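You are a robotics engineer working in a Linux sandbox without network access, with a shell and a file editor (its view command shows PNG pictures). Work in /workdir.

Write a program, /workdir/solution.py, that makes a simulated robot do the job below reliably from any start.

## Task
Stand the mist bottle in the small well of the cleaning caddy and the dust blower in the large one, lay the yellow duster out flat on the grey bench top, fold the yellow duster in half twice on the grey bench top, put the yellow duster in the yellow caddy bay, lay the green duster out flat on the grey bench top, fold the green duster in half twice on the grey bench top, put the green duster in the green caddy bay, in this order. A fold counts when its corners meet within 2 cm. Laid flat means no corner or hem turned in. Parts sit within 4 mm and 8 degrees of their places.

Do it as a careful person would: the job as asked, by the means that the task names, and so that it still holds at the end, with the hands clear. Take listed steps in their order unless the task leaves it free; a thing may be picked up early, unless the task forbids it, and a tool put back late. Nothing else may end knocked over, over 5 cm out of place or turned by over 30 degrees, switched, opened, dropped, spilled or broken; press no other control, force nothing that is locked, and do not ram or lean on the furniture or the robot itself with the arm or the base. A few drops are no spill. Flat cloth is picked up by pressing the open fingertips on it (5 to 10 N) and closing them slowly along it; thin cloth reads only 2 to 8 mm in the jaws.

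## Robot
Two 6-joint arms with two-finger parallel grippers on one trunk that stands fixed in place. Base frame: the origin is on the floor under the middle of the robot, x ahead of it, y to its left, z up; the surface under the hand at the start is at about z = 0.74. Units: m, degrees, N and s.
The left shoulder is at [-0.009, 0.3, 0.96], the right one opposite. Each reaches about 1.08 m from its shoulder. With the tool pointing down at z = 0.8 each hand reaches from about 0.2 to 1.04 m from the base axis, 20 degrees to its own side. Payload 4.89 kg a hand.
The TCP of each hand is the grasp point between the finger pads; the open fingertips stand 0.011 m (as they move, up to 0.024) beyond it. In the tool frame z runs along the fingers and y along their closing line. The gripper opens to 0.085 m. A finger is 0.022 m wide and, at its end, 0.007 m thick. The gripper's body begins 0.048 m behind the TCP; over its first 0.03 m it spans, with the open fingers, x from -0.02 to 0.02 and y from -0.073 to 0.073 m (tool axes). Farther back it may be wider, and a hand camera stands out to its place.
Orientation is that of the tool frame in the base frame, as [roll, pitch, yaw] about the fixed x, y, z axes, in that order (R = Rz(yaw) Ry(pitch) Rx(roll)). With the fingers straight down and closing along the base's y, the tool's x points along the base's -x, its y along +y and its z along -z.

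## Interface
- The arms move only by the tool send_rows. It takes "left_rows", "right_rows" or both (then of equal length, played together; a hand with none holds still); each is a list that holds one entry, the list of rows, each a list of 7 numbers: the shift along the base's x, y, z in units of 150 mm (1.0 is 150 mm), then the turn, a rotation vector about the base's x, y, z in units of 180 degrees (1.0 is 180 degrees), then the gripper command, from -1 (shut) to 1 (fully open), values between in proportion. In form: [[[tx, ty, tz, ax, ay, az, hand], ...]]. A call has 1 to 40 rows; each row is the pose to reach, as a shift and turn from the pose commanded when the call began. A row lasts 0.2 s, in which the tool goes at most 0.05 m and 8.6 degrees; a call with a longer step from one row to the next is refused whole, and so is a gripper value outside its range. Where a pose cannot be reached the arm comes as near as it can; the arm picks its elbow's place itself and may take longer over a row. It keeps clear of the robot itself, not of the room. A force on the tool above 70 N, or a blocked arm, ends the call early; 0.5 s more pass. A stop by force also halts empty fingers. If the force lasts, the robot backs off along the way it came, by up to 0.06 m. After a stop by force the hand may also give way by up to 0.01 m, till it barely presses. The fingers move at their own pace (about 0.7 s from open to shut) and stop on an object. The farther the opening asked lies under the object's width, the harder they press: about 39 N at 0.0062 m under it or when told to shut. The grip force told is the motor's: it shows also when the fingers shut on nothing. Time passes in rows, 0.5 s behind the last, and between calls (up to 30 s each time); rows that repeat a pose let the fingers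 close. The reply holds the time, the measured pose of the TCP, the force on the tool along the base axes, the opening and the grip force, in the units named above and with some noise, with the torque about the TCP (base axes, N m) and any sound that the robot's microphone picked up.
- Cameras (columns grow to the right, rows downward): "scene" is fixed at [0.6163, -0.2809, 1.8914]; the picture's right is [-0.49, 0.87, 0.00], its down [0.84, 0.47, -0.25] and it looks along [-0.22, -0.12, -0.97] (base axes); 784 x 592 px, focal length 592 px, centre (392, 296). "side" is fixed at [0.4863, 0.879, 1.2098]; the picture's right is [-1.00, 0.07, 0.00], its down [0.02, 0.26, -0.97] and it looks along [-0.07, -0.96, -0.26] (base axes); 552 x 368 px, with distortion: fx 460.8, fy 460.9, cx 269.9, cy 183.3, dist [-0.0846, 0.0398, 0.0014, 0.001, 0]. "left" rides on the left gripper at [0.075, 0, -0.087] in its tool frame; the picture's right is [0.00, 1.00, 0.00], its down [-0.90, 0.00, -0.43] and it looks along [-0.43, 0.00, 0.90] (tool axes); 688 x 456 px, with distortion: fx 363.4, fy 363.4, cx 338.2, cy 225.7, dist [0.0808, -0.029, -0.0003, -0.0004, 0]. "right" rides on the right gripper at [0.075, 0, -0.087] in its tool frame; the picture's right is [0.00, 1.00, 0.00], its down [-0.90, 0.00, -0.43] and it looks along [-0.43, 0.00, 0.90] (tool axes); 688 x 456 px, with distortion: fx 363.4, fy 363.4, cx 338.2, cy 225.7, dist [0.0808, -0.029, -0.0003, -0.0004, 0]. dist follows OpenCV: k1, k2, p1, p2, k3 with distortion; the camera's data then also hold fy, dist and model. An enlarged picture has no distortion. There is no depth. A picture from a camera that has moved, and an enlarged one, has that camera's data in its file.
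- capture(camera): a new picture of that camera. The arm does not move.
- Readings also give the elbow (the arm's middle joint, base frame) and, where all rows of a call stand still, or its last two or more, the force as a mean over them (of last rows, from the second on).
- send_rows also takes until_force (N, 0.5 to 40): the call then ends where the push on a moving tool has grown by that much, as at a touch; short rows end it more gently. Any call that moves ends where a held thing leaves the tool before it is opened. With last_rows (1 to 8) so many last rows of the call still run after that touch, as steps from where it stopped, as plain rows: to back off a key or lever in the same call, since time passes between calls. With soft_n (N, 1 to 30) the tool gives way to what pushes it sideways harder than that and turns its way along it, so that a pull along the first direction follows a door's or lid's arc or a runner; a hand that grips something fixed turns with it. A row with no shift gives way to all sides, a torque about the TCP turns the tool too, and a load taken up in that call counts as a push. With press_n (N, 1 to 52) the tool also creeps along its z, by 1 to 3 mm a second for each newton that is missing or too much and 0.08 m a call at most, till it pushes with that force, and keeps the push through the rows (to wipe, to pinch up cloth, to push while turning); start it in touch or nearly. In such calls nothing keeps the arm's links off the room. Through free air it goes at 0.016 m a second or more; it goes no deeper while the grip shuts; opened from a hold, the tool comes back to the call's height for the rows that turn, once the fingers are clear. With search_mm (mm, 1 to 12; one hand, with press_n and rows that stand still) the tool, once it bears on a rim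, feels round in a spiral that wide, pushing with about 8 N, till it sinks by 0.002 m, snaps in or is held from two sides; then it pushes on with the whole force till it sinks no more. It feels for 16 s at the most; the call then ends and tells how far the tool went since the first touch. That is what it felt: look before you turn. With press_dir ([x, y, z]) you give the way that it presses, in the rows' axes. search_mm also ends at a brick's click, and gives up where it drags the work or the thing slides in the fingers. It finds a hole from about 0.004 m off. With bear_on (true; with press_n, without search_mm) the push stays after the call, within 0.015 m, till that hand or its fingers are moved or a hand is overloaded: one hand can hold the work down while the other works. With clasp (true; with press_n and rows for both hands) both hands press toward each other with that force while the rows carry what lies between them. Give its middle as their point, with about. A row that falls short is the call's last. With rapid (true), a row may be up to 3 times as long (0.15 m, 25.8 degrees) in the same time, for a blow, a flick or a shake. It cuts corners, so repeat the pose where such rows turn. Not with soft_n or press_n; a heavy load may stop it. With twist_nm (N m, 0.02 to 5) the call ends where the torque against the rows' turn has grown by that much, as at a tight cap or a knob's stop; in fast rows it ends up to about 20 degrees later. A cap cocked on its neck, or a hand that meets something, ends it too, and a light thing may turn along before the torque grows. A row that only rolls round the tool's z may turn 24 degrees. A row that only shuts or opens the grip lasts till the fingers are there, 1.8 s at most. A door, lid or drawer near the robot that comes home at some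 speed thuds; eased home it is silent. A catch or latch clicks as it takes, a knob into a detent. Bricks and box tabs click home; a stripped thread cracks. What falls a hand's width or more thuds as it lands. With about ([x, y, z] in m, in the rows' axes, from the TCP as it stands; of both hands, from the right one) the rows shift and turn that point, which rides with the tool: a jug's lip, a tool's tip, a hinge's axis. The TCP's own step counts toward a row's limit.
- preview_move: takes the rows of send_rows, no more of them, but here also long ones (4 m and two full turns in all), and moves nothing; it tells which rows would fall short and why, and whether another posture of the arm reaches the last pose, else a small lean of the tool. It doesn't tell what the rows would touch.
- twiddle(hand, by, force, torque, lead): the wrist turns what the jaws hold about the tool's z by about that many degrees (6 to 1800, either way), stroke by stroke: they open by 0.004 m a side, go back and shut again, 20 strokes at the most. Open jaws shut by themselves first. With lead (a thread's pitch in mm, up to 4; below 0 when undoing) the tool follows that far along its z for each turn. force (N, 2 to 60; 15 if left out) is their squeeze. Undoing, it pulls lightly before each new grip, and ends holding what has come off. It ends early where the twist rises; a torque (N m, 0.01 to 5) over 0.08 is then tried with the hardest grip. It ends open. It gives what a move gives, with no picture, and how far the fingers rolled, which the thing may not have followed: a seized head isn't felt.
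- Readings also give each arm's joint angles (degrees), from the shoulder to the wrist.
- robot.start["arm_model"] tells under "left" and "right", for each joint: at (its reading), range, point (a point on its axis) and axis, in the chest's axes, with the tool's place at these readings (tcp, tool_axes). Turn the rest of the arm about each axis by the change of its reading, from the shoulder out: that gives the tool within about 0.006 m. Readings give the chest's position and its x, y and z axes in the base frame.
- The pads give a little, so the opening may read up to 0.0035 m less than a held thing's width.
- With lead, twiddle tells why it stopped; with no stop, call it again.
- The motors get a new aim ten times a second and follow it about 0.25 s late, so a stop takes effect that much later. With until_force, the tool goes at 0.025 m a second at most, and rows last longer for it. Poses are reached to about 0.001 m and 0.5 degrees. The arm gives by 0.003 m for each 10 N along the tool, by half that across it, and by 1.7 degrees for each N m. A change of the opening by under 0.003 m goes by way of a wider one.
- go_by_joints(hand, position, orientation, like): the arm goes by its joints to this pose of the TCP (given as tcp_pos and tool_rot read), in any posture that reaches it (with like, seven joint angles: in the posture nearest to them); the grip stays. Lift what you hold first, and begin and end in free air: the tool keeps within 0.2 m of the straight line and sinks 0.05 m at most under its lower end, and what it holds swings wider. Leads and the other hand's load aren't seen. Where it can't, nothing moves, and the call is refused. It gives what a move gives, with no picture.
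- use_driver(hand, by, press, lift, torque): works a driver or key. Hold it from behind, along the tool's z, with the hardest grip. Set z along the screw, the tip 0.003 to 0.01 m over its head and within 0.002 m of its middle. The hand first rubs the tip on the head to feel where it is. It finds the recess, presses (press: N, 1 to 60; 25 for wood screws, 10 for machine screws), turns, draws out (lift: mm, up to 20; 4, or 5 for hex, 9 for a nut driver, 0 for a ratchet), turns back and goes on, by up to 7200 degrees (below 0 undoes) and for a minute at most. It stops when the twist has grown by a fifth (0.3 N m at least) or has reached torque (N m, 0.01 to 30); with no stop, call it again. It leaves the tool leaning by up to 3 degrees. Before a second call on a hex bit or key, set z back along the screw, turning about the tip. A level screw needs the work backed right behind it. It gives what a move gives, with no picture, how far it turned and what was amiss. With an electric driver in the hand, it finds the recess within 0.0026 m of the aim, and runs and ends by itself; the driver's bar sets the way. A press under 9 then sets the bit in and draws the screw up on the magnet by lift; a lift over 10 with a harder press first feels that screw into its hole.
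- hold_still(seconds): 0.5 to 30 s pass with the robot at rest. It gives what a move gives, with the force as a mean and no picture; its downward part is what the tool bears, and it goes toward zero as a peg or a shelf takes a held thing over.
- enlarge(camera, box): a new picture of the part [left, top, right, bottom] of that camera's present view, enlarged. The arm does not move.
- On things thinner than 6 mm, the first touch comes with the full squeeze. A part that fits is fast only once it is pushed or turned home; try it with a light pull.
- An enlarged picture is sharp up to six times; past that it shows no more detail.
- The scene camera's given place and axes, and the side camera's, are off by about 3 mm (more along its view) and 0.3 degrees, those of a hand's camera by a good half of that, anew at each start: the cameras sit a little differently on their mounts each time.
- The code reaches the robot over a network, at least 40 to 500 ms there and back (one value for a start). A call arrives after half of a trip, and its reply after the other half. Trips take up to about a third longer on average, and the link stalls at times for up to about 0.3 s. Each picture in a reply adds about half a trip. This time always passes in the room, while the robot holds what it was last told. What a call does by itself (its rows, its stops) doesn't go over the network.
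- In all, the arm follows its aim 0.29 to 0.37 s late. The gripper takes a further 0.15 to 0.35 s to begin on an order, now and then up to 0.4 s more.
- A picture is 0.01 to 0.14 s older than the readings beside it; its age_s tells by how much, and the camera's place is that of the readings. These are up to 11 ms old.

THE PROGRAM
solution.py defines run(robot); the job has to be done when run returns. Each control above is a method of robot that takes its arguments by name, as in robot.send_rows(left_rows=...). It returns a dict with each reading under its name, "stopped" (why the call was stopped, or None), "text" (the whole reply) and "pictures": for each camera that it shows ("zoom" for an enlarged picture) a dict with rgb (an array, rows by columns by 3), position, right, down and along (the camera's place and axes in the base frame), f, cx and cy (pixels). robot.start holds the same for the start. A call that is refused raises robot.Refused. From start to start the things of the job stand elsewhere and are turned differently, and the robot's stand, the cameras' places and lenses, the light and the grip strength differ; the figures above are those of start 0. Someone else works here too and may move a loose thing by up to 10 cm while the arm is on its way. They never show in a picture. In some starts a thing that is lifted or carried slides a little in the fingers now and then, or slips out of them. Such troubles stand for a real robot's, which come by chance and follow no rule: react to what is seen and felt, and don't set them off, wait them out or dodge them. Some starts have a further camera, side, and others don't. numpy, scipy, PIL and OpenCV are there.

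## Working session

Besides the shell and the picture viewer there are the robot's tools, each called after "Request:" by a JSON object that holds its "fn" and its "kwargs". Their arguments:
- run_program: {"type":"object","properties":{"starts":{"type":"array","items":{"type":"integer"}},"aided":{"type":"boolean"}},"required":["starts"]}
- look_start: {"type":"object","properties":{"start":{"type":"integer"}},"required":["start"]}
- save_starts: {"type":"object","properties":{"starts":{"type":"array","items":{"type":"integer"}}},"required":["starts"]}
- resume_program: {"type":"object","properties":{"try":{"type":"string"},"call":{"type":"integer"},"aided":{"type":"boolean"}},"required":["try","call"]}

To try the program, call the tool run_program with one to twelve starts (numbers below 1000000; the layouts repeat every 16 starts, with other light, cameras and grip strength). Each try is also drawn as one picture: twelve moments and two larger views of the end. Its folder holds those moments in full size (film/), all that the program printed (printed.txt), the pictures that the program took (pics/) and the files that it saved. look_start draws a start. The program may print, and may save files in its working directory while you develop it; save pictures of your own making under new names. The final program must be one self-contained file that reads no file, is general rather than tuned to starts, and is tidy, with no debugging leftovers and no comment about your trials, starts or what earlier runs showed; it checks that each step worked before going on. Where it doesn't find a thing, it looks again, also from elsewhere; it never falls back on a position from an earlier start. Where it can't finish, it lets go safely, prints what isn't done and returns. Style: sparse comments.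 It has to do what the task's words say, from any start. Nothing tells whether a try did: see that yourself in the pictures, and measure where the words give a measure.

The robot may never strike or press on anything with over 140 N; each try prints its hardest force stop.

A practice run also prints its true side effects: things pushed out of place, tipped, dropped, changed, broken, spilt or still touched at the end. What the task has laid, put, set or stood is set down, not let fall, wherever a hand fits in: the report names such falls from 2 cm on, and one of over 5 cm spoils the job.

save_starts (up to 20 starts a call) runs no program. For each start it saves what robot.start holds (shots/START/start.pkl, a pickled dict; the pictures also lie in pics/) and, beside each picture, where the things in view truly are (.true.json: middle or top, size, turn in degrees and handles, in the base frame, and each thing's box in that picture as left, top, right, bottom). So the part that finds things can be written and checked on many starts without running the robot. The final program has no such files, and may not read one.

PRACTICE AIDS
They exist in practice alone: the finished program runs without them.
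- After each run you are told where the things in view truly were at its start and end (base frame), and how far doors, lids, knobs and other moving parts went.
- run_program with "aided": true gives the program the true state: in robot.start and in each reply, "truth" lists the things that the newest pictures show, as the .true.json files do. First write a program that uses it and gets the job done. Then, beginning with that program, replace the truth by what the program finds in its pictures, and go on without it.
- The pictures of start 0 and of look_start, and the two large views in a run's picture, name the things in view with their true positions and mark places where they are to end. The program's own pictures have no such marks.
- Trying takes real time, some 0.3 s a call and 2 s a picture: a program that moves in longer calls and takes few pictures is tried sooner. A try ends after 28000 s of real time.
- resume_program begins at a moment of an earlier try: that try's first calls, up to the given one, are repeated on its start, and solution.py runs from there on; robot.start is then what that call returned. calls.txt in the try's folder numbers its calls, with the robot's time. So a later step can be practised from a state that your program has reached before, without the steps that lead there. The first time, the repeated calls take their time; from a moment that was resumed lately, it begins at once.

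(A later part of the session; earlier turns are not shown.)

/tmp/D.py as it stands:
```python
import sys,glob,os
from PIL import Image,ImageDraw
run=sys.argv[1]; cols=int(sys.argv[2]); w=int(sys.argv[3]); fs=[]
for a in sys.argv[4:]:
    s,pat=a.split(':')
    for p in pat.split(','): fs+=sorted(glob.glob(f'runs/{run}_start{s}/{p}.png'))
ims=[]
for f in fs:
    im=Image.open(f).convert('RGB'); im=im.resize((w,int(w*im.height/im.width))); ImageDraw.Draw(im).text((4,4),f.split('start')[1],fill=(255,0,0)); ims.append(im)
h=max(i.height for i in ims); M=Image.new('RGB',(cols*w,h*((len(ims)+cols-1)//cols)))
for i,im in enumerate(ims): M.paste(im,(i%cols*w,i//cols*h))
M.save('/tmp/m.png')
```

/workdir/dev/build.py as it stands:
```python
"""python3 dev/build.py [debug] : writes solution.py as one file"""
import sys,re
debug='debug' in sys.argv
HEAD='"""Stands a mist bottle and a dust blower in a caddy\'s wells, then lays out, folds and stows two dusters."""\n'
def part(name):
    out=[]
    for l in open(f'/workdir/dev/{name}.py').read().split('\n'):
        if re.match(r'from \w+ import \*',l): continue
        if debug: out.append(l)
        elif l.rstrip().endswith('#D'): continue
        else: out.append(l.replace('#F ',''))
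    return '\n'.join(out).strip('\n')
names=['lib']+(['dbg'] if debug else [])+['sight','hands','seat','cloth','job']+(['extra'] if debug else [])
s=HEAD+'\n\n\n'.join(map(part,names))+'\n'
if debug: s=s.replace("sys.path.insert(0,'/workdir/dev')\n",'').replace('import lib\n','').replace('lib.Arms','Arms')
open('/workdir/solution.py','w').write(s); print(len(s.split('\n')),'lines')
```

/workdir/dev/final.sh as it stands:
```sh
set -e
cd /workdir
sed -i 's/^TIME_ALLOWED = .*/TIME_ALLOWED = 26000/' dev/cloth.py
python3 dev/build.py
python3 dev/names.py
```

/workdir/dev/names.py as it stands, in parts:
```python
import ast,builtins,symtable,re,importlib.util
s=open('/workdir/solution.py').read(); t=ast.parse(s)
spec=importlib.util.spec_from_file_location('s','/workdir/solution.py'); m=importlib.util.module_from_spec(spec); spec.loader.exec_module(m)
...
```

Request:
{"fn": "run_program", "kwargs": {"starts": [472,473,474,475,476,477,478,479,480,481,482,483]}}

```text
start 472: the program ran to its end; ended at 1104 s after 546 calls; force stops 0; side effects: none; picture: runs/035_start472/film.png
truly, at the start (base frame, m): mist bottle middle [0.517, -0.134, 0.8], turned 155.0 degrees; dust blower middle [0.668, -0.021, 0.799], turned 45.0 degrees; yellow duster middle [0.399, -0.525, 0.765]; grey bench top top [0.598, -0.177, 0.74], turned -90.0 degrees; yellow caddy bay top [0.535, -0.142, 0.744], turned -90.0 degrees; green duster middle [0.555, -0.555, 0.762]; green caddy bay top [0.342, -0.142, 0.744], turned -90.0 degrees; cloth tub middle [0.487, -0.536, 0.765], turned -101.0 degrees; cleaning caddy middle [0.438, -0.105, 0.753], turned -90.0 degrees
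truly, at the end (base frame, m): mist bottle middle [0.284, 0.002, 0.8], turned 147.0 degrees; dust blower middle [0.375, 0.0, 0.803], turned 43.0 degrees; yellow duster middle [0.515, -0.141, 0.754]; grey bench top top [0.598, -0.177, 0.74], turned -90.0 degrees; yellow caddy bay top [0.527, -0.143, 0.744], turned -91.0 degrees; green duster middle [0.328, -0.138, 0.753]; green caddy bay top [0.334, -0.139, 0.744], turned -91.0 degrees; teal t-shirt middle [0.557, 0.375, 0.774]; wash basket middle [0.46, 0.382, 0.775], turned -90.0 degrees; cloth tub middle [0.487, -0.536, 0.765], turned -101.0 degrees; teal t-shirt middle [0.363, 0.39, 0.774]

start 473: the program ran to its end; ended at 2249 s after 1042 calls; force stops 0; side effects: none; picture: runs/035_start473/film.png
truly, at the start (base frame, m): mist bottle middle [0.433, -0.238, 0.8], turned -162.0 degrees; dust blower middle [0.545, -0.214, 0.803], turned 72.0 degrees; yellow duster middle [0.646, -0.594, 0.765]; grey bench top top [0.648, -0.227, 0.74], turned -90.0 degrees; yellow caddy bay top [0.585, -0.192, 0.744], turned -90.0 degrees; green duster middle [0.489, -0.569, 0.762]; green caddy bay top [0.392, -0.192, 0.744], turned -90.0 degrees; cloth tub middle [0.558, -0.586, 0.765], turned 81.0 degrees; cleaning caddy middle [0.488, -0.155, 0.753], turned -90.0 degrees
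truly, at the end (base frame, m): mist bottle middle [0.34, -0.051, 0.8], turned -163.0 degrees; dust blower middle [0.431, -0.053, 0.803], turned 74.0 degrees; yellow duster middle [0.566, -0.198, 0.752]; grey bench top top [0.648, -0.227, 0.74], turned -90.0 degrees; yellow caddy bay top [0.582, -0.195, 0.744], turned -91.0 degrees; green duster middle [0.9, 0.104, 0.754]; green caddy bay top [0.389, -0.19, 0.744], turned -91.0 degrees; teal t-shirt middle [0.607, 0.325, 0.774]; wash basket middle [0.51, 0.332, 0.775], turned -90.0 degrees; teal t-shirt middle [0.413, 0.34, 0.774]; cloth tub middle [0.558, -0.586, 0.765], turned 81.0 degrees; cleaning caddy middle [0.487, -0.156, 0.753], turned -91.0 degrees
Not done: laying out, folding and stowing the green duster
Not done: the last check of the yellow duster
Not done: the last check of the mist bottle
Not done: the last check of the dust blower

start 474: the program ran to its end; ended at 1862 s after 801 calls; force stops 0; side effects: none; picture: runs/035_start474/film.png
truly, at the start (base frame, m): mist bottle middle [0.432, -0.196, 0.796], turned -65.0 degrees; dust blower middle [0.66, 0.138, 0.799], turned -106.0 degrees; yellow duster middle [0.366, -0.531, 0.765]; grey bench top top [0.598, -0.077, 0.74], turned -90.0 degrees; yellow caddy bay top [0.535, -0.042, 0.744], turned -90.0 degrees; green duster middle [0.523, -0.553, 0.762]; green caddy bay top [0.342, -0.042, 0.744], turned -90.0 degrees; cloth tub middle [0.454, -0.537, 0.765], turned -98.0 degrees; cleaning caddy middle [0.438, -0.005, 0.753], turned -90.0 degrees
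truly, at the end (base frame, m): mist bottle middle [0.289, 0.096, 0.8], turned -66.0 degrees; dust blower middle [0.379, 0.095, 0.803], turned -106.0 degrees; yellow duster middle [0.524, -0.048, 0.753]; grey bench top top [0.598, -0.077, 0.74], turned -90.0 degrees; yellow caddy bay top [0.534, -0.044, 0.744], turned -90.0 degrees; green duster middle [0.333, -0.052, 0.752]; green caddy bay top [0.341, -0.043, 0.744], turned -90.0 degrees; teal t-shirt middle [0.557, 0.475, 0.774]; wash basket middle [0.46, 0.482, 0.775], turned -90.0 degrees; cloth tub middle [0.454, -0.537, 0.765], turned -98.0 degrees; teal t-shirt middle [0.363, 0.49, 0.774]

start 475: the program ran to its end; ended at 1957 s after 999 calls; force stops 0; side effects: none; picture: runs/035_start475/film.png
truly, at the start (base frame, m): mist bottle middle [0.6, 0.062, 0.796], turned 178.0 degrees; dust blower middle [0.528, 0.019, 0.811], turned 148.0 degrees; yellow duster middle [0.342, -0.656, 0.765]; grey bench top top [0.598, -0.177, 0.74], turned -90.0 degrees; yellow caddy bay top [0.535, -0.142, 0.744], turned -90.0 degrees; green duster middle [0.5, -0.671, 0.762]; green caddy bay top [0.342, -0.142, 0.744], turned -90.0 degrees; cloth tub middle [0.431, -0.658, 0.765], turned -95.0 degrees; cleaning caddy middle [0.438, -0.105, 0.753], turned -90.0 degrees
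truly, at the end (base frame, m): mist bottle middle [0.283, 0.0, 0.8], turned 178.0 degrees; dust blower middle [0.373, -0.002, 0.803], turned 89.0 degrees; yellow duster middle [0.793, 0.017, 0.743]; grey bench top top [0.598, -0.177, 0.74], turned -90.0 degrees; yellow caddy bay top [0.527, -0.142, 0.744], turned -91.0 degrees; green duster middle [0.5, -0.671, 0.761]; green caddy bay top [0.334, -0.139, 0.744], turned -91.0 degrees; teal t-shirt middle [0.557, 0.375, 0.774]; wash basket middle [0.46, 0.382, 0.775], turned -90.0 degrees; teal t-shirt middle [0.363, 0.39, 0.774]; cloth tub middle [0.431, -0.658, 0.765], turned -95.0 degrees; cleaning caddy middle [0.431, -0.104, 0.753], turned -91.0 degrees
Not done: laying out, folding and stowing the yellow duster
Not done: laying out, folding and stowing the green duster
Not done: the last check of the yellow duster
Not done: the last check of the mist bottle
Not done: the last check of the dust blower

start 476: the program ran to its end; ended at 1975 s after 963 calls; force stops 0; side effects: none; picture: runs/035_start476/film.png
truly, at the start (base frame, m): mist bottle middle [0.425, 0.108, 0.766], turned -68.0 degrees; dust blower middle [0.509, 0.191, 0.799], turned 46.0 degrees; yellow duster middle [0.595, -0.363, 0.765]; grey bench top top [0.598, -0.077, 0.74], turned -90.0 degrees; yellow caddy bay top [0.534, -0.042, 0.744], turned -90.0 degrees; green duster middle [0.438, -0.389, 0.762]; green caddy bay top [0.341, -0.042, 0.744], turned -90.0 degrees; cloth tub middle [0.509, -0.383, 0.765], turned 99.0 degrees; cleaning caddy middle [0.438, -0.005, 0.753], turned -90.0 degrees
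truly, at the end (base frame, m): mist bottle middle [0.289, 0.096, 0.8], turned -110.0 degrees; dust blower middle [0.379, 0.097, 0.803], turned 47.0 degrees; yellow duster middle [0.526, -0.037, 0.751]; grey bench top top [0.598, -0.077, 0.74], turned -90.0 degrees; yellow caddy bay top [0.535, -0.042, 0.744], turned -90.0 degrees; green duster middle [0.789, -0.003, 0.743]; green caddy bay top [0.342, -0.042, 0.744], turned -90.0 degrees; teal t-shirt middle [0.557, 0.475, 0.774]; cloth tub middle [0.509, -0.383, 0.765], turned 99.0 degrees; wash basket middle [0.46, 0.482, 0.775], turned -90.0 degrees; teal t-shirt middle [0.363, 0.49, 0.774]
Not done: laying out, folding and stowing the green duster
Not done: the last check of the yellow duster
Not done: the last check of the mist bottle
Not done: the last check of the dust blower

start 477: the program ran to its end; ended at 2070 s after 880 calls; force stops 0; side effects: none; picture: runs/035_start477/film.png
truly, at the start (base frame, m): mist bottle middle [0.449, -0.048, 0.796], turned 102.0 degrees; dust blower middle [0.649, -0.386, 0.799], turned -50.0 degrees; yellow duster middle [0.649, -0.582, 0.765]; grey bench top top [0.648, -0.277, 0.74], turned -90.0 degrees; yellow caddy bay top [0.585, -0.242, 0.744], turned -90.0 degrees; green duster middle [0.493, -0.611, 0.762]; green caddy bay top [0.392, -0.242, 0.744], turned -90.0 degrees; cleaning caddy middle [0.488, -0.205, 0.753], turned -90.0 degrees; cloth tub middle [0.563, -0.604, 0.765], turned 101.0 degrees; teal t-shirt middle [0.607, 0.275, 0.774]
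truly, at the end (base frame, m): mist bottle middle [0.335, -0.101, 0.8], turned 100.0 degrees; dust blower middle [0.424, -0.102, 0.803], turned -51.0 degrees; yellow duster middle [0.799, -0.161, 0.749]; grey bench top top [0.648, -0.277, 0.74], turned -90.0 degrees; yellow caddy bay top [0.579, -0.241, 0.744], turned -90.0 degrees; green duster middle [0.493, -0.611, 0.761]; green caddy bay top [0.386, -0.239, 0.744], turned -90.0 degrees; teal t-shirt middle [0.607, 0.275, 0.774]; wash basket middle [0.51, 0.282, 0.775], turned -90.0 degrees; cloth tub middle [0.563, -0.604, 0.765], turned 101.0 degrees; teal t-shirt middle [0.413, 0.29, 0.774]; cleaning caddy middle [0.483, -0.203, 0.753], turned -90.0 degrees
Not done: laying out, folding and stowing the yellow duster
Not done: laying out, folding and stowing the green duster
Not done: the last check of the yellow duster
Not done: the last check of the mist bottle
Not done: the last check of the dust blower

start 478: the program ran to its end; ended at 2030 s after 988 calls; force stops 0; side effects: none; picture: runs/035_start478/film.png
truly, at the start (base frame, m): mist bottle middle [0.604, -0.214, 0.8], turned -43.0 degrees; dust blower middle [0.656, -0.367, 0.799], turned -107.0 degrees; yellow duster middle [0.396, -0.7, 0.765]; grey bench top top [0.648, -0.227, 0.74], turned -90.0 degrees; yellow caddy bay top [0.585, -0.192, 0.744], turned -90.0 degrees; green duster middle [0.555, -0.683, 0.762]; green caddy bay top [0.392, -0.192, 0.744], turned -90.0 degrees; cleaning caddy middle [0.488, -0.155, 0.753], turned -90.0 degrees; cloth tub middle [0.484, -0.685, 0.765], turned -84.0 degrees; teal t-shirt middle [0.607, 0.325, 0.774]
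truly, at the end (base frame, m): mist bottle middle [0.339, -0.054, 0.8], turned -39.0 degrees; dust blower middle [0.428, -0.054, 0.803], turned -106.0 degrees; yellow duster middle [0.792, -0.178, 0.748]; grey bench top top [0.648, -0.227, 0.74], turned -90.0 degrees; yellow caddy bay top [0.585, -0.192, 0.744], turned -90.0 degrees; green duster middle [0.554, -0.683, 0.761]; green caddy bay top [0.392, -0.192, 0.744], turned -90.0 degrees; teal t-shirt middle [0.607, 0.325, 0.774]; wash basket middle [0.51, 0.332, 0.775], turned -90.0 degrees; teal t-shirt middle [0.413, 0.34, 0.774]; cloth tub middle [0.484, -0.685, 0.765], turned -84.0 degrees; cleaning caddy middle [0.489, -0.155, 0.753], turned -90.0 degrees
Not done: laying out, folding and stowing the yellow duster
Not done: laying out, folding and stowing the green duster
Not done: the last check of the yellow duster
Not done: the last check of the mist bottle
Not done: the last check of the dust blower

start 479: the program ran to its end; ended at 2098 s after 914 calls; force stops 0; side effects: none; picture: runs/035_start479/film.png
truly, at the start (base frame, m): mist bottle middle [0.458, -0.159, 0.8], turned -90.0 degrees; dust blower middle [0.64, 0.056, 0.76], turned -149.0 degrees; yellow duster middle [0.568, -0.743, 0.765]; grey bench top top [0.648, -0.227, 0.74], turned -90.0 degrees; yellow caddy bay top [0.585, -0.192, 0.744], turned -90.0 degrees; green duster middle [0.724, -0.774, 0.762]; green caddy bay top [0.392, -0.192, 0.744], turned -90.0 degrees; cleaning caddy middle [0.488, -0.155, 0.753], turned -90.0 degrees; cloth tub middle [0.656, -0.754, 0.765], turned -101.0 degrees; teal t-shirt middle [0.607, 0.325, 0.774]; wash basket middle [0.51, 0.332, 0.775], turned -90.0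 degrees
truly, at the end (base frame, m): mist bottle middle [0.332, -0.05, 0.8], turned -91.0 degrees; dust blower middle [0.422, -0.053, 0.803], turned 105.0 degrees; yellow duster middle [0.884, -0.024, 0.743]; grey bench top top [0.648, -0.227, 0.74], turned -90.0 degrees; yellow caddy bay top [0.577, -0.192, 0.744], turned -90.0 degrees; green duster middle [0.723, -0.774, 0.761]; green caddy bay top [0.384, -0.191, 0.744], turned -90.0 degrees; teal t-shirt middle [0.607, 0.325, 0.774]; wash basket middle [0.51, 0.332, 0.775], turned -90.0 degrees; teal t-shirt middle [0.413, 0.34, 0.774]; cleaning caddy middle [0.481, -0.155, 0.753], turned -90.0 degrees; cloth tub middle [0.656, -0.754, 0.765], turned -101.0 degrees
Not done: laying out, folding and stowing the yellow duster
Not done: laying out, folding and stowing the green duster
Not done: the last check of the yellow duster
Not done: the last check of the mist bottle
Not done: the last check of the dust blower

start 480: the program ran to its end; ended at 1518 s after 748 calls; force stops 0; side effects: none; picture: runs/035_start480/film.png
truly, at the start (base frame, m): mist bottle middle [0.444, -0.123, 0.8], turned -54.0 degrees; dust blower middle [0.593, -0.365, 0.799], turned -172.0 degrees; yellow duster middle [0.555, -0.772, 0.765]; grey bench top top [0.648, -0.227, 0.74], turned -90.0 degrees; yellow caddy bay top [0.585, -0.192, 0.744], turned -90.0 degrees; green duster middle [0.712, -0.797, 0.762]; green caddy bay top [0.392, -0.192, 0.744], turned -90.0 degrees; cleaning caddy middle [0.488, -0.155, 0.753], turned -90.0 degrees
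truly, at the end (base frame, m): mist bottle middle [0.337, -0.051, 0.8], turned -54.0 degrees; dust blower middle [0.426, -0.051, 0.803], turned -174.0 degrees; yellow duster middle [0.57, -0.195, 0.751]; grey bench top top [0.648, -0.227, 0.74], turned -90.0 degrees; yellow caddy bay top [0.581, -0.193, 0.744], turned -91.0 degrees; green duster middle [0.383, -0.191, 0.75]; green caddy bay top [0.388, -0.191, 0.744], turned -91.0 degrees; teal t-shirt middle [0.607, 0.325, 0.774]; wash basket middle [0.51, 0.332, 0.775], turned -90.0 degrees; teal t-shirt middle [0.413, 0.34, 0.774]; cleaning caddy middle [0.485, -0.155, 0.753], turned -91.0 degrees; cloth tub middle [0.644, -0.78, 0.765], turned -99.0 degrees

start 481: the program ran to its end; ended at 953 s after 464 calls; force stops 0; side effects: none; picture: runs/035_start481/film.png
truly, at the start (base frame, m): mist bottle middle [0.609, 0.066, 0.796], turned -149.0 degrees; dust blower middle [0.565, -0.307, 0.799], turned -22.0 degrees; yellow duster middle [0.36, -0.687, 0.765]; grey bench top top [0.598, -0.177, 0.74], turned -90.0 degrees; yellow caddy bay top [0.535, -0.142, 0.744], turned -90.0 degrees; green duster middle [0.517, -0.659, 0.762]; green caddy bay top [0.342, -0.142, 0.744], turned -90.0 degrees; cleaning caddy middle [0.438, -0.105, 0.753], turned -90.0 degrees; cloth tub middle [0.446, -0.666, 0.765], turned -80.0 degrees
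truly, at the end (base frame, m): mist bottle middle [0.284, 0.001, 0.8], turned -150.0 degrees; dust blower middle [0.374, 0.0, 0.803], turned -21.0 degrees; yellow duster middle [0.519, -0.139, 0.751]; grey bench top top [0.598, -0.177, 0.74], turned -90.0 degrees; yellow caddy bay top [0.528, -0.141, 0.744], turned -91.0 degrees; green duster middle [0.315, -0.14, 0.751]; green caddy bay top [0.335, -0.138, 0.744], turned -91.0 degrees; teal t-shirt middle [0.557, 0.375, 0.774]; wash basket middle [0.46, 0.382, 0.775], turned -90.0 degrees; teal t-shirt middle [0.363, 0.39, 0.774]; cloth tub middle [0.446, -0.666, 0.765], turned -80.0 degrees

start 482: the program ran to its end; ended at 1947 s after 870 calls; force stops 0; side effects: none; picture: runs/035_start482/film.png
truly, at the start (base frame, m): mist bottle middle [0.577, -0.19, 0.8], turned 116.0 degrees; dust blower middle [0.449, 0.076, 0.799], turned 167.0 degrees; yellow duster middle [0.668, -0.475, 0.765]; grey bench top top [0.598, -0.177, 0.74], turned -90.0 degrees; yellow caddy bay top [0.535, -0.142, 0.744], turned -90.0 degrees; green duster middle [0.513, -0.439, 0.762]; green caddy bay top [0.342, -0.142, 0.744], turned -90.0 degrees; cleaning caddy middle [0.438, -0.105, 0.753], turned -90.0 degrees; cloth tub middle [0.58, -0.46, 0.765], turned 77.0 degrees
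truly, at the end (base frame, m): mist bottle middle [0.283, -0.001, 0.8], turned 117.0 degrees; dust blower middle [0.374, -0.004, 0.803], turned 167.0 degrees; yellow duster middle [0.524, -0.145, 0.751]; grey bench top top [0.598, -0.177, 0.74], turned -90.0 degrees; yellow caddy bay top [0.527, -0.144, 0.744], turned -91.0 degrees; green duster middle [0.799, -0.003, 0.744]; green caddy bay top [0.334, -0.142, 0.744], turned -91.0 degrees; teal t-shirt middle [0.557, 0.375, 0.774]; cloth tub middle [0.58, -0.46, 0.765], turned 77.0 degrees; wash basket middle [0.46, 0.382, 0.775], turned -90.0 degrees; teal t-shirt middle [0.363, 0.39, 0.774]; cleaning caddy middle [0.431, -0.106, 0.753], turned -91.0 degrees
Not done: laying out, folding and stowing the green duster
Not done: the last check of the yellow duster
Not done: the last check of the mist bottle
Not done: the last check of the dust blower

start 483: the program ran to its end; ended at 687 s after 338 calls; force stops 0; side effects: none; picture: runs/035_start483/film.png
truly, at the start (base frame, m): mist bottle middle [0.415, 0.122, 0.758], turned -88.0 degrees; dust blower middle [0.696, -0.403, 0.799], turned -126.0 degrees; yellow duster middle [0.513, -0.762, 0.765]; grey bench top top [0.648, -0.277, 0.74], turned -90.0 degrees; yellow caddy bay top [0.585, -0.242, 0.744], turned -90.0 degrees; green duster middle [0.67, -0.733, 0.762]; green caddy bay top [0.392, -0.242, 0.744], turned -90.0 degrees; cleaning caddy middle [0.488, -0.205, 0.753], turned -90.0 degrees; cloth tub middle [0.599, -0.74, 0.765], turned -80.0 degrees
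truly, at the end (base frame, m): mist bottle middle [0.332, -0.104, 0.8], turned -19.0 degrees; dust blower middle [0.423, -0.104, 0.803], turned -128.0 degrees; yellow duster middle [0.565, -0.24, 0.75]; grey bench top top [0.648, -0.277, 0.74], turned -90.0 degrees; yellow caddy bay top [0.578, -0.246, 0.744], turned -91.0 degrees; green duster middle [0.367, -0.247, 0.749]; green caddy bay top [0.385, -0.244, 0.744], turned -91.0 degrees; teal t-shirt middle [0.607, 0.275, 0.774]; wash basket middle [0.51, 0.282, 0.775], turned -90.0 degrees; teal t-shirt middle [0.413, 0.29, 0.774]; cloth tub middle [0.599, -0.74, 0.765], turned -80.0 degrees; cleaning caddy middle [0.482, -0.208, 0.753], turned -91.0 degrees
```

```bash
cd /workdir; bash dev/final.sh | head -1; grep -n "^TIME_ALLOWED" solution.py; python3 /tmp/D.py 035 4 500 '472:G*' '474:G*' '480:G*' '481:G*' '483:G*' ; for s in 472 473 474 475 476 477 478 479 480 481 482 483; do f=runs/035_start$s/log.txt; echo $s $(grep END $f | cut -d' ' -f1) fold1 $(grep -c "FOLD 1" $f) redo $(grep REDO $f | awk '{printf "%.0f/%.0f ",$3*1000,$4*1000}') bay $(grep INBAY $f | awk '{printf "%.0f ",$3*1000}') mishaps $(grep -c MISHAP $f) crash $(grep -c CRASH $f); done; grep -h "MISHAP" runs/035_start*/log.txt | cut -d' ' -f3-8 | sed 's/ left.*//' | sort | uniq -c | sort -rn | head; grep -h "note:" runs/035_start*/log.txt | sed 's/.*note: //' | cut -c1-70 | sed 's/[0-9.]\+/N/g' | sort | uniq -c | sort -rn | head -8
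```

```text
1898 lines
1133:TIME_ALLOWED = 26000
472 [1104|5066|c546] fold1 3 redo 1000/31 bay 12 27 11 mishaps 2 crash 0
473 [2249|7904|c1042] fold1 4 redo 1000/30 1000/44 bay 59 24 mishaps 2 crash 0
474 [1861|7338|c801] fold1 4 redo 1000/20 1000/23 bay 20 7 20 mishaps 2 crash 0
475 [1957|7765|c999] fold1 2 redo 1000/30 1000/27 bay mishaps 6 crash 0
476 [1975|7806|c963] fold1 3 redo 1000/26 1000/40 bay 15 mishaps 5 crash 0
477 [2070|7821|c880] fold1 2 redo 1000/30 1000/48 bay mishaps 2 crash 0
478 [2030|7725|c988] fold1 2 redo 1000/24 bay 36 mishaps 3 crash 0
479 [2097|7765|c914] fold1 2 redo 1000/24 1000/34 bay mishaps 3 crash 0
480 [1518|6487|c748] fold1 2 redo bay 13 13 13 mishaps 1 crash 0
481 [953|4219|c464] fold1 2 redo bay 19 10 12 mishaps 0 crash 0
482 [1946|7750|c870] fold1 3 redo 1000/32 1000/94 bay 12 mishaps 5 crash 0
483 [687|2805|c338] fold1 2 redo bay 14 16 12 mishaps 1 crash 0
     18 the cloth is not in the
      3 the duster is out of sight
      1 stopped in row 9 (left hand):
      1 stopped in row 8 (left hand):
      1 stopped in row 5 (right hand):
      1 stopped in row 3 (right hand):
      1 stopped in row 27 (left hand):
      1 stopped in row 21 (left hand):
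      1 stopped in row 18 (left hand):
      1 stopped in row 14 (right hand):
      6 left hand out of reach, approached as far as the arm can: row N (row N
      5 stopped in row N (right hand): the held thing left the tool; the comma
      4 stopped in row N (left hand): the held thing left the tool; the comma
      3 the right tool went since the first touch: [-N, N, -N]
      3 stopped in row N (left hand): the held thing left the tool; the comman
      2 the right tool went since the first touch: [N, N, -N]
      2 the left tool went since the first touch: [N, N, N]
      2 the left tool went since the first touch: [N, -N, -N]Exception ignored on flushing sys.stdout:
BrokenPipeError: [Errno 32] Broken pipe
```

View /tmp/m.png

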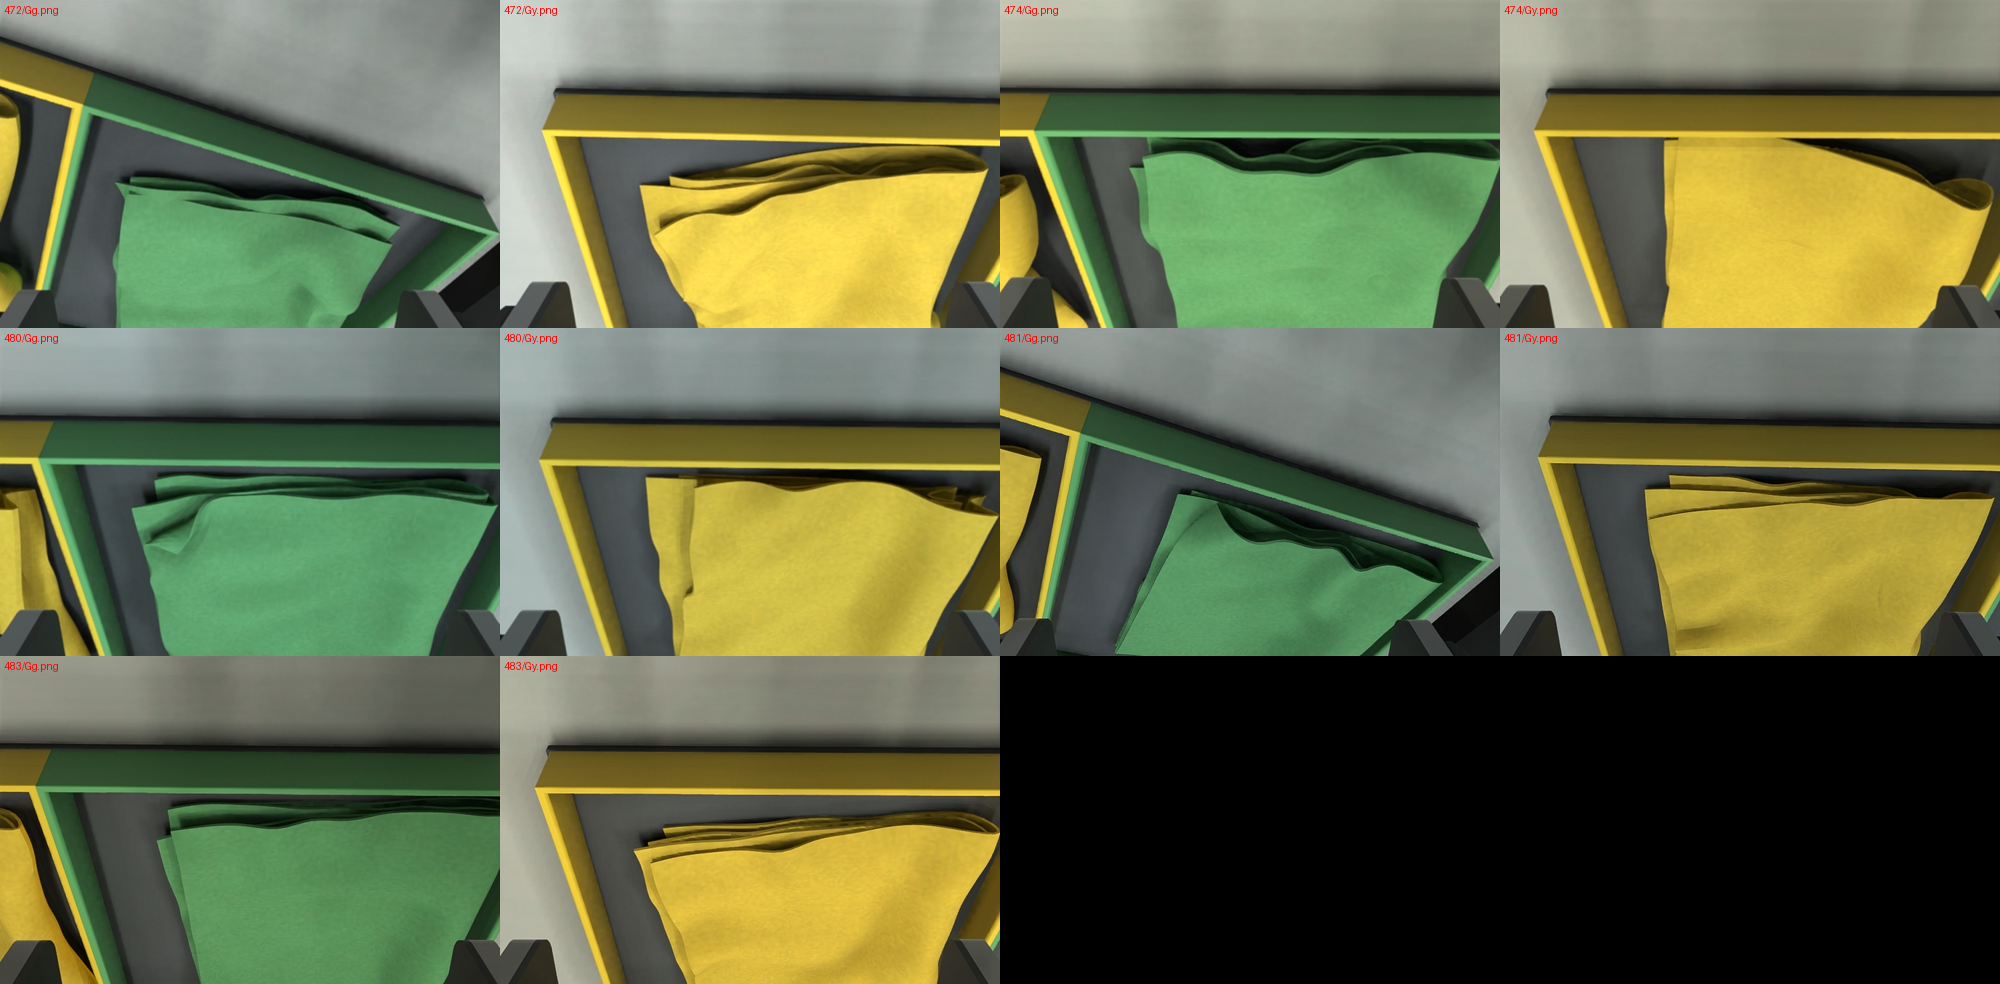

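```bash
cd /workdir; python3 - <<'E'
import cv2,numpy as np
out=[]
for s,n in (('472','Gy'),('480','Gg'),('480','Gy'),('481','Gg'),('481','Gy'),('483','Gg')):
    im=cv2.imread(f'runs/035_start{s}/{n}.png'); im=cv2.resize(im,(660,int(660*im.shape[0]/im.shape[1])),interpolation=cv2.INTER_CUBIC)[:430]
    cv2.putText(im,s+n,(5,20),0,0.6,(0,0,255),2); out.append(im)
cv2.imwrite('/tmp/m.png',np.vstack([np.hstack(out[:3]),np.hstack(out[3:])]))
E
for s in 472 473 474 475 476 477 478 479 480 481 482 483; do awk -v s=$s '/STEP/{st=$3} /left the tool/{c[st]++} /MISHAP/{m[st]++} END{printf "%s left-tool:",s; for(k in c) printf " %s=%d",k,c[k]; printf " | mishaps:"; for(k in m) printf " %s=%d",k,m[k]; print ""}' runs/035_start$s/log.txt; done
python3 dev/names.py | cut -c1-200; python3 - <<'E'
import re
a=[l.replace('#F ','') for l in open('/workdir/dev/sol_035.py').read().split('\n') if not l.rstrip().endswith('#D')]
b=open('/workdir/solution.py').read().split('\n')
print('lines in final that were not in the tried build:',[l for l in b if l not in set(a)])
E
head -14 solution.py; tail -16 solution.py
```

```text
472 left-tool: yellow=2 green=2 | mishaps: yellow=1 green=1
473 left-tool: | mishaps: green=2
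474 left-tool: green=2 | mishaps: green=2
475 left-tool: yellow=2 blower=2 | mishaps: yellow=5 blower=1
476 left-tool: green=2 | mishaps: yellow=1 green=4
477 left-tool: | mishaps: yellow=1 bottle=1
478 left-tool: | mishaps: yellow=3
479 left-tool: yellow=3 | mishaps: yellow=3
480 left-tool: yellow=1 green=2 | mishaps: green=1
481 left-tool: | mishaps:
482 left-tool: yellow=4 | mishaps: yellow=5
483 left-tool: | mishaps: blower=1
undefined {'wall', 'angle', 'colour', 'middle'} attrs set() debris ['log(']
unused []
["# What a painted tone (row) earns on a pixel's tone (column); a black pixel may be a finger in front of it.", 'TIME_ALLOWED = 26000', '# A row that only shuts the grip waits for the fingers; with a 
lines in final that were not in the tried build: ['TIME_ALLOWED = 26000']
"""Stands a mist bottle and a dust blower in a caddy's wells, then lays out, folds and stows two dusters."""
import functools
import itertools
import time
from collections import namedtuple

import numpy as np
import cv2
from scipy import ndimage
from scipy.optimize import minimize
from scipy.spatial.transform import Rotation as Rot

TOP = 0.74
FELT = TOP + 0.0025
        self.let_go()
        self.a.move(self.route({h: self.rest(h) for h in SIDE})[1])


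def run(robot):
    job = Job(Arms(robot))
    steps = list(job.steps())
    try:
        while steps:
            if not steps[0][1]():
                break
            steps.pop(0)
    finally:
        job.withdraw()
        for name, _ in steps:
            print('Not done:', name)
```

View /tmp/m.png

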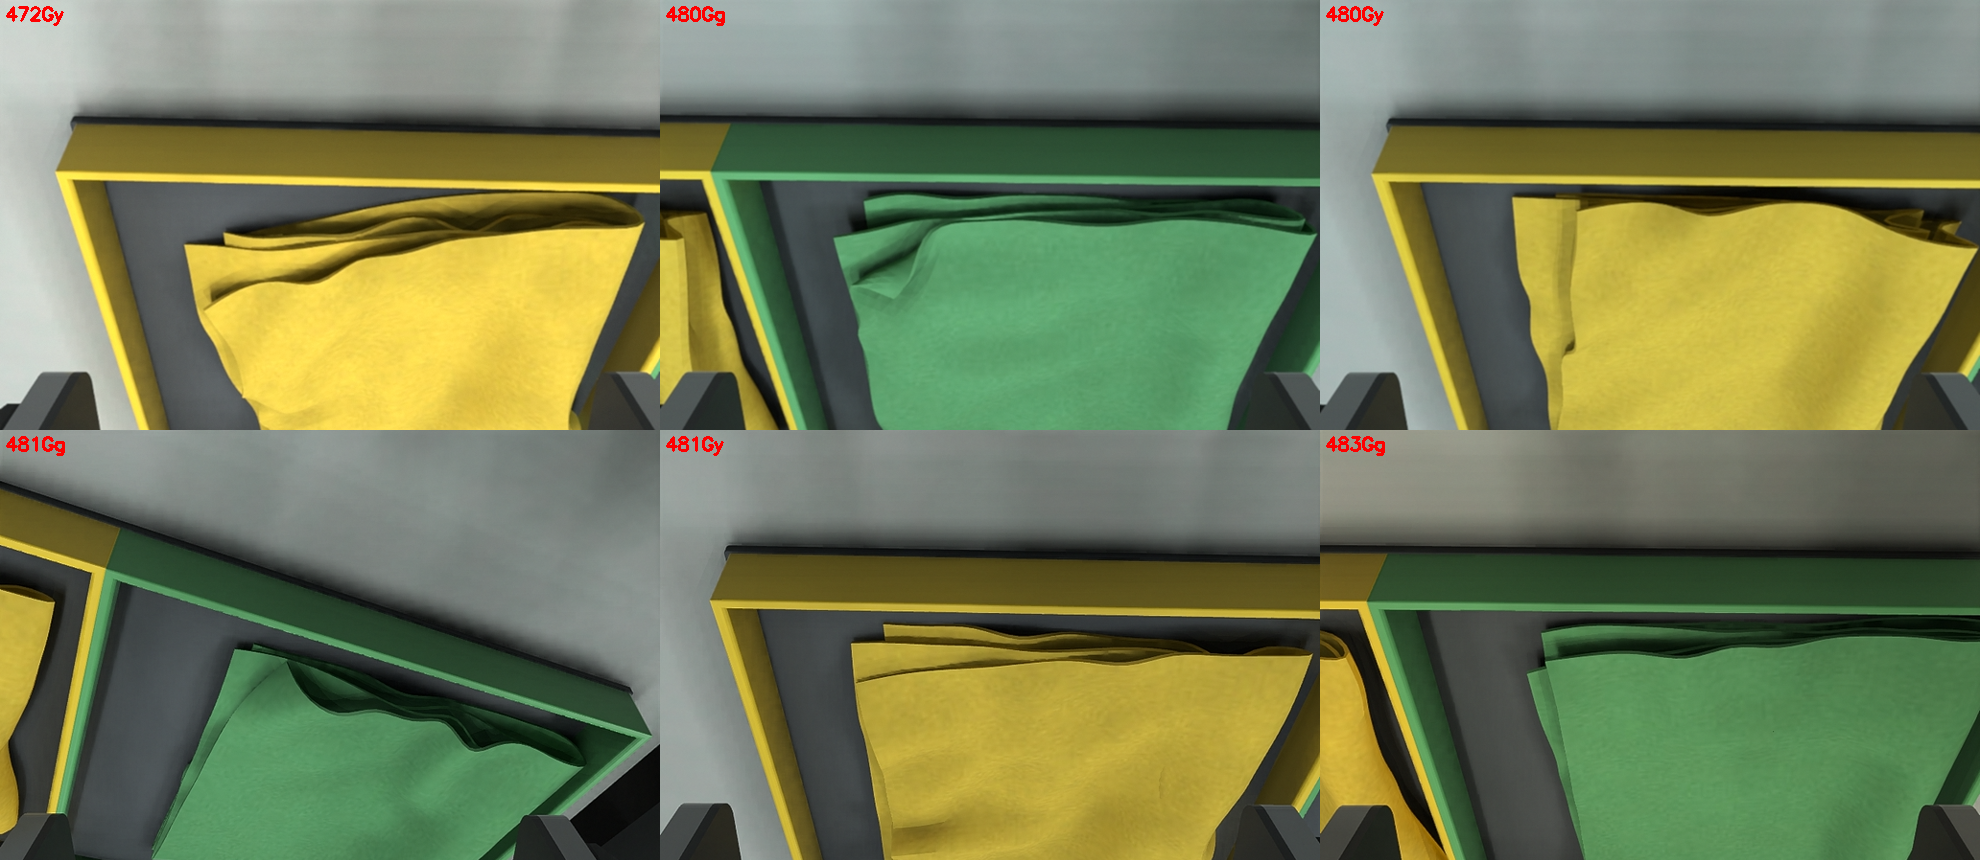

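```bash
cd /workdir; for s in 475 477 483; do awk -v s=$s '/STEP/{st=$3} /MISHAP/ && (st=="bottle"||st=="blower"){print s, st, substr($0,1,170)}' runs/035_start$s/log.txt; done; grep -h MISHAP runs/035_start*/log.txt | grep -c "cloth is not\|left the tool"; grep -c "blocked" runs/035_start*/log.txt | grep -v ":0"; python3 -m py_compile solution.py && grep -c "#D" solution.py
```

```text
475 blower [93|221|c39] MISHAP stopped in row 9 (left hand): the held thing left the tool; the commanded pose is now the measured one left [0.3906, -0.0063, 0.8461] [179.9, -41.9, 1
477 bottle [32|101|c15] MISHAP it is not in the fingers left [0.449, -0.0463, 0.8771] [180.0, 0.0, 134.8] F[-0.3, -0.5, -1.2] w=0.0141 ff=21.3 right [0.5592, -0.4914, 1.0013] [-179.
483 blower [76|195|c30] MISHAP out of reach left [0.4731, -0.0332, 0.9459] [175.0, 21.1, -27.3] F[0.4, -0.5, -0.3] w=0.0853 ff=0.0 right [0.5665, -0.486, 0.9888] [179.3, 4.0, -175.2
27
0
```

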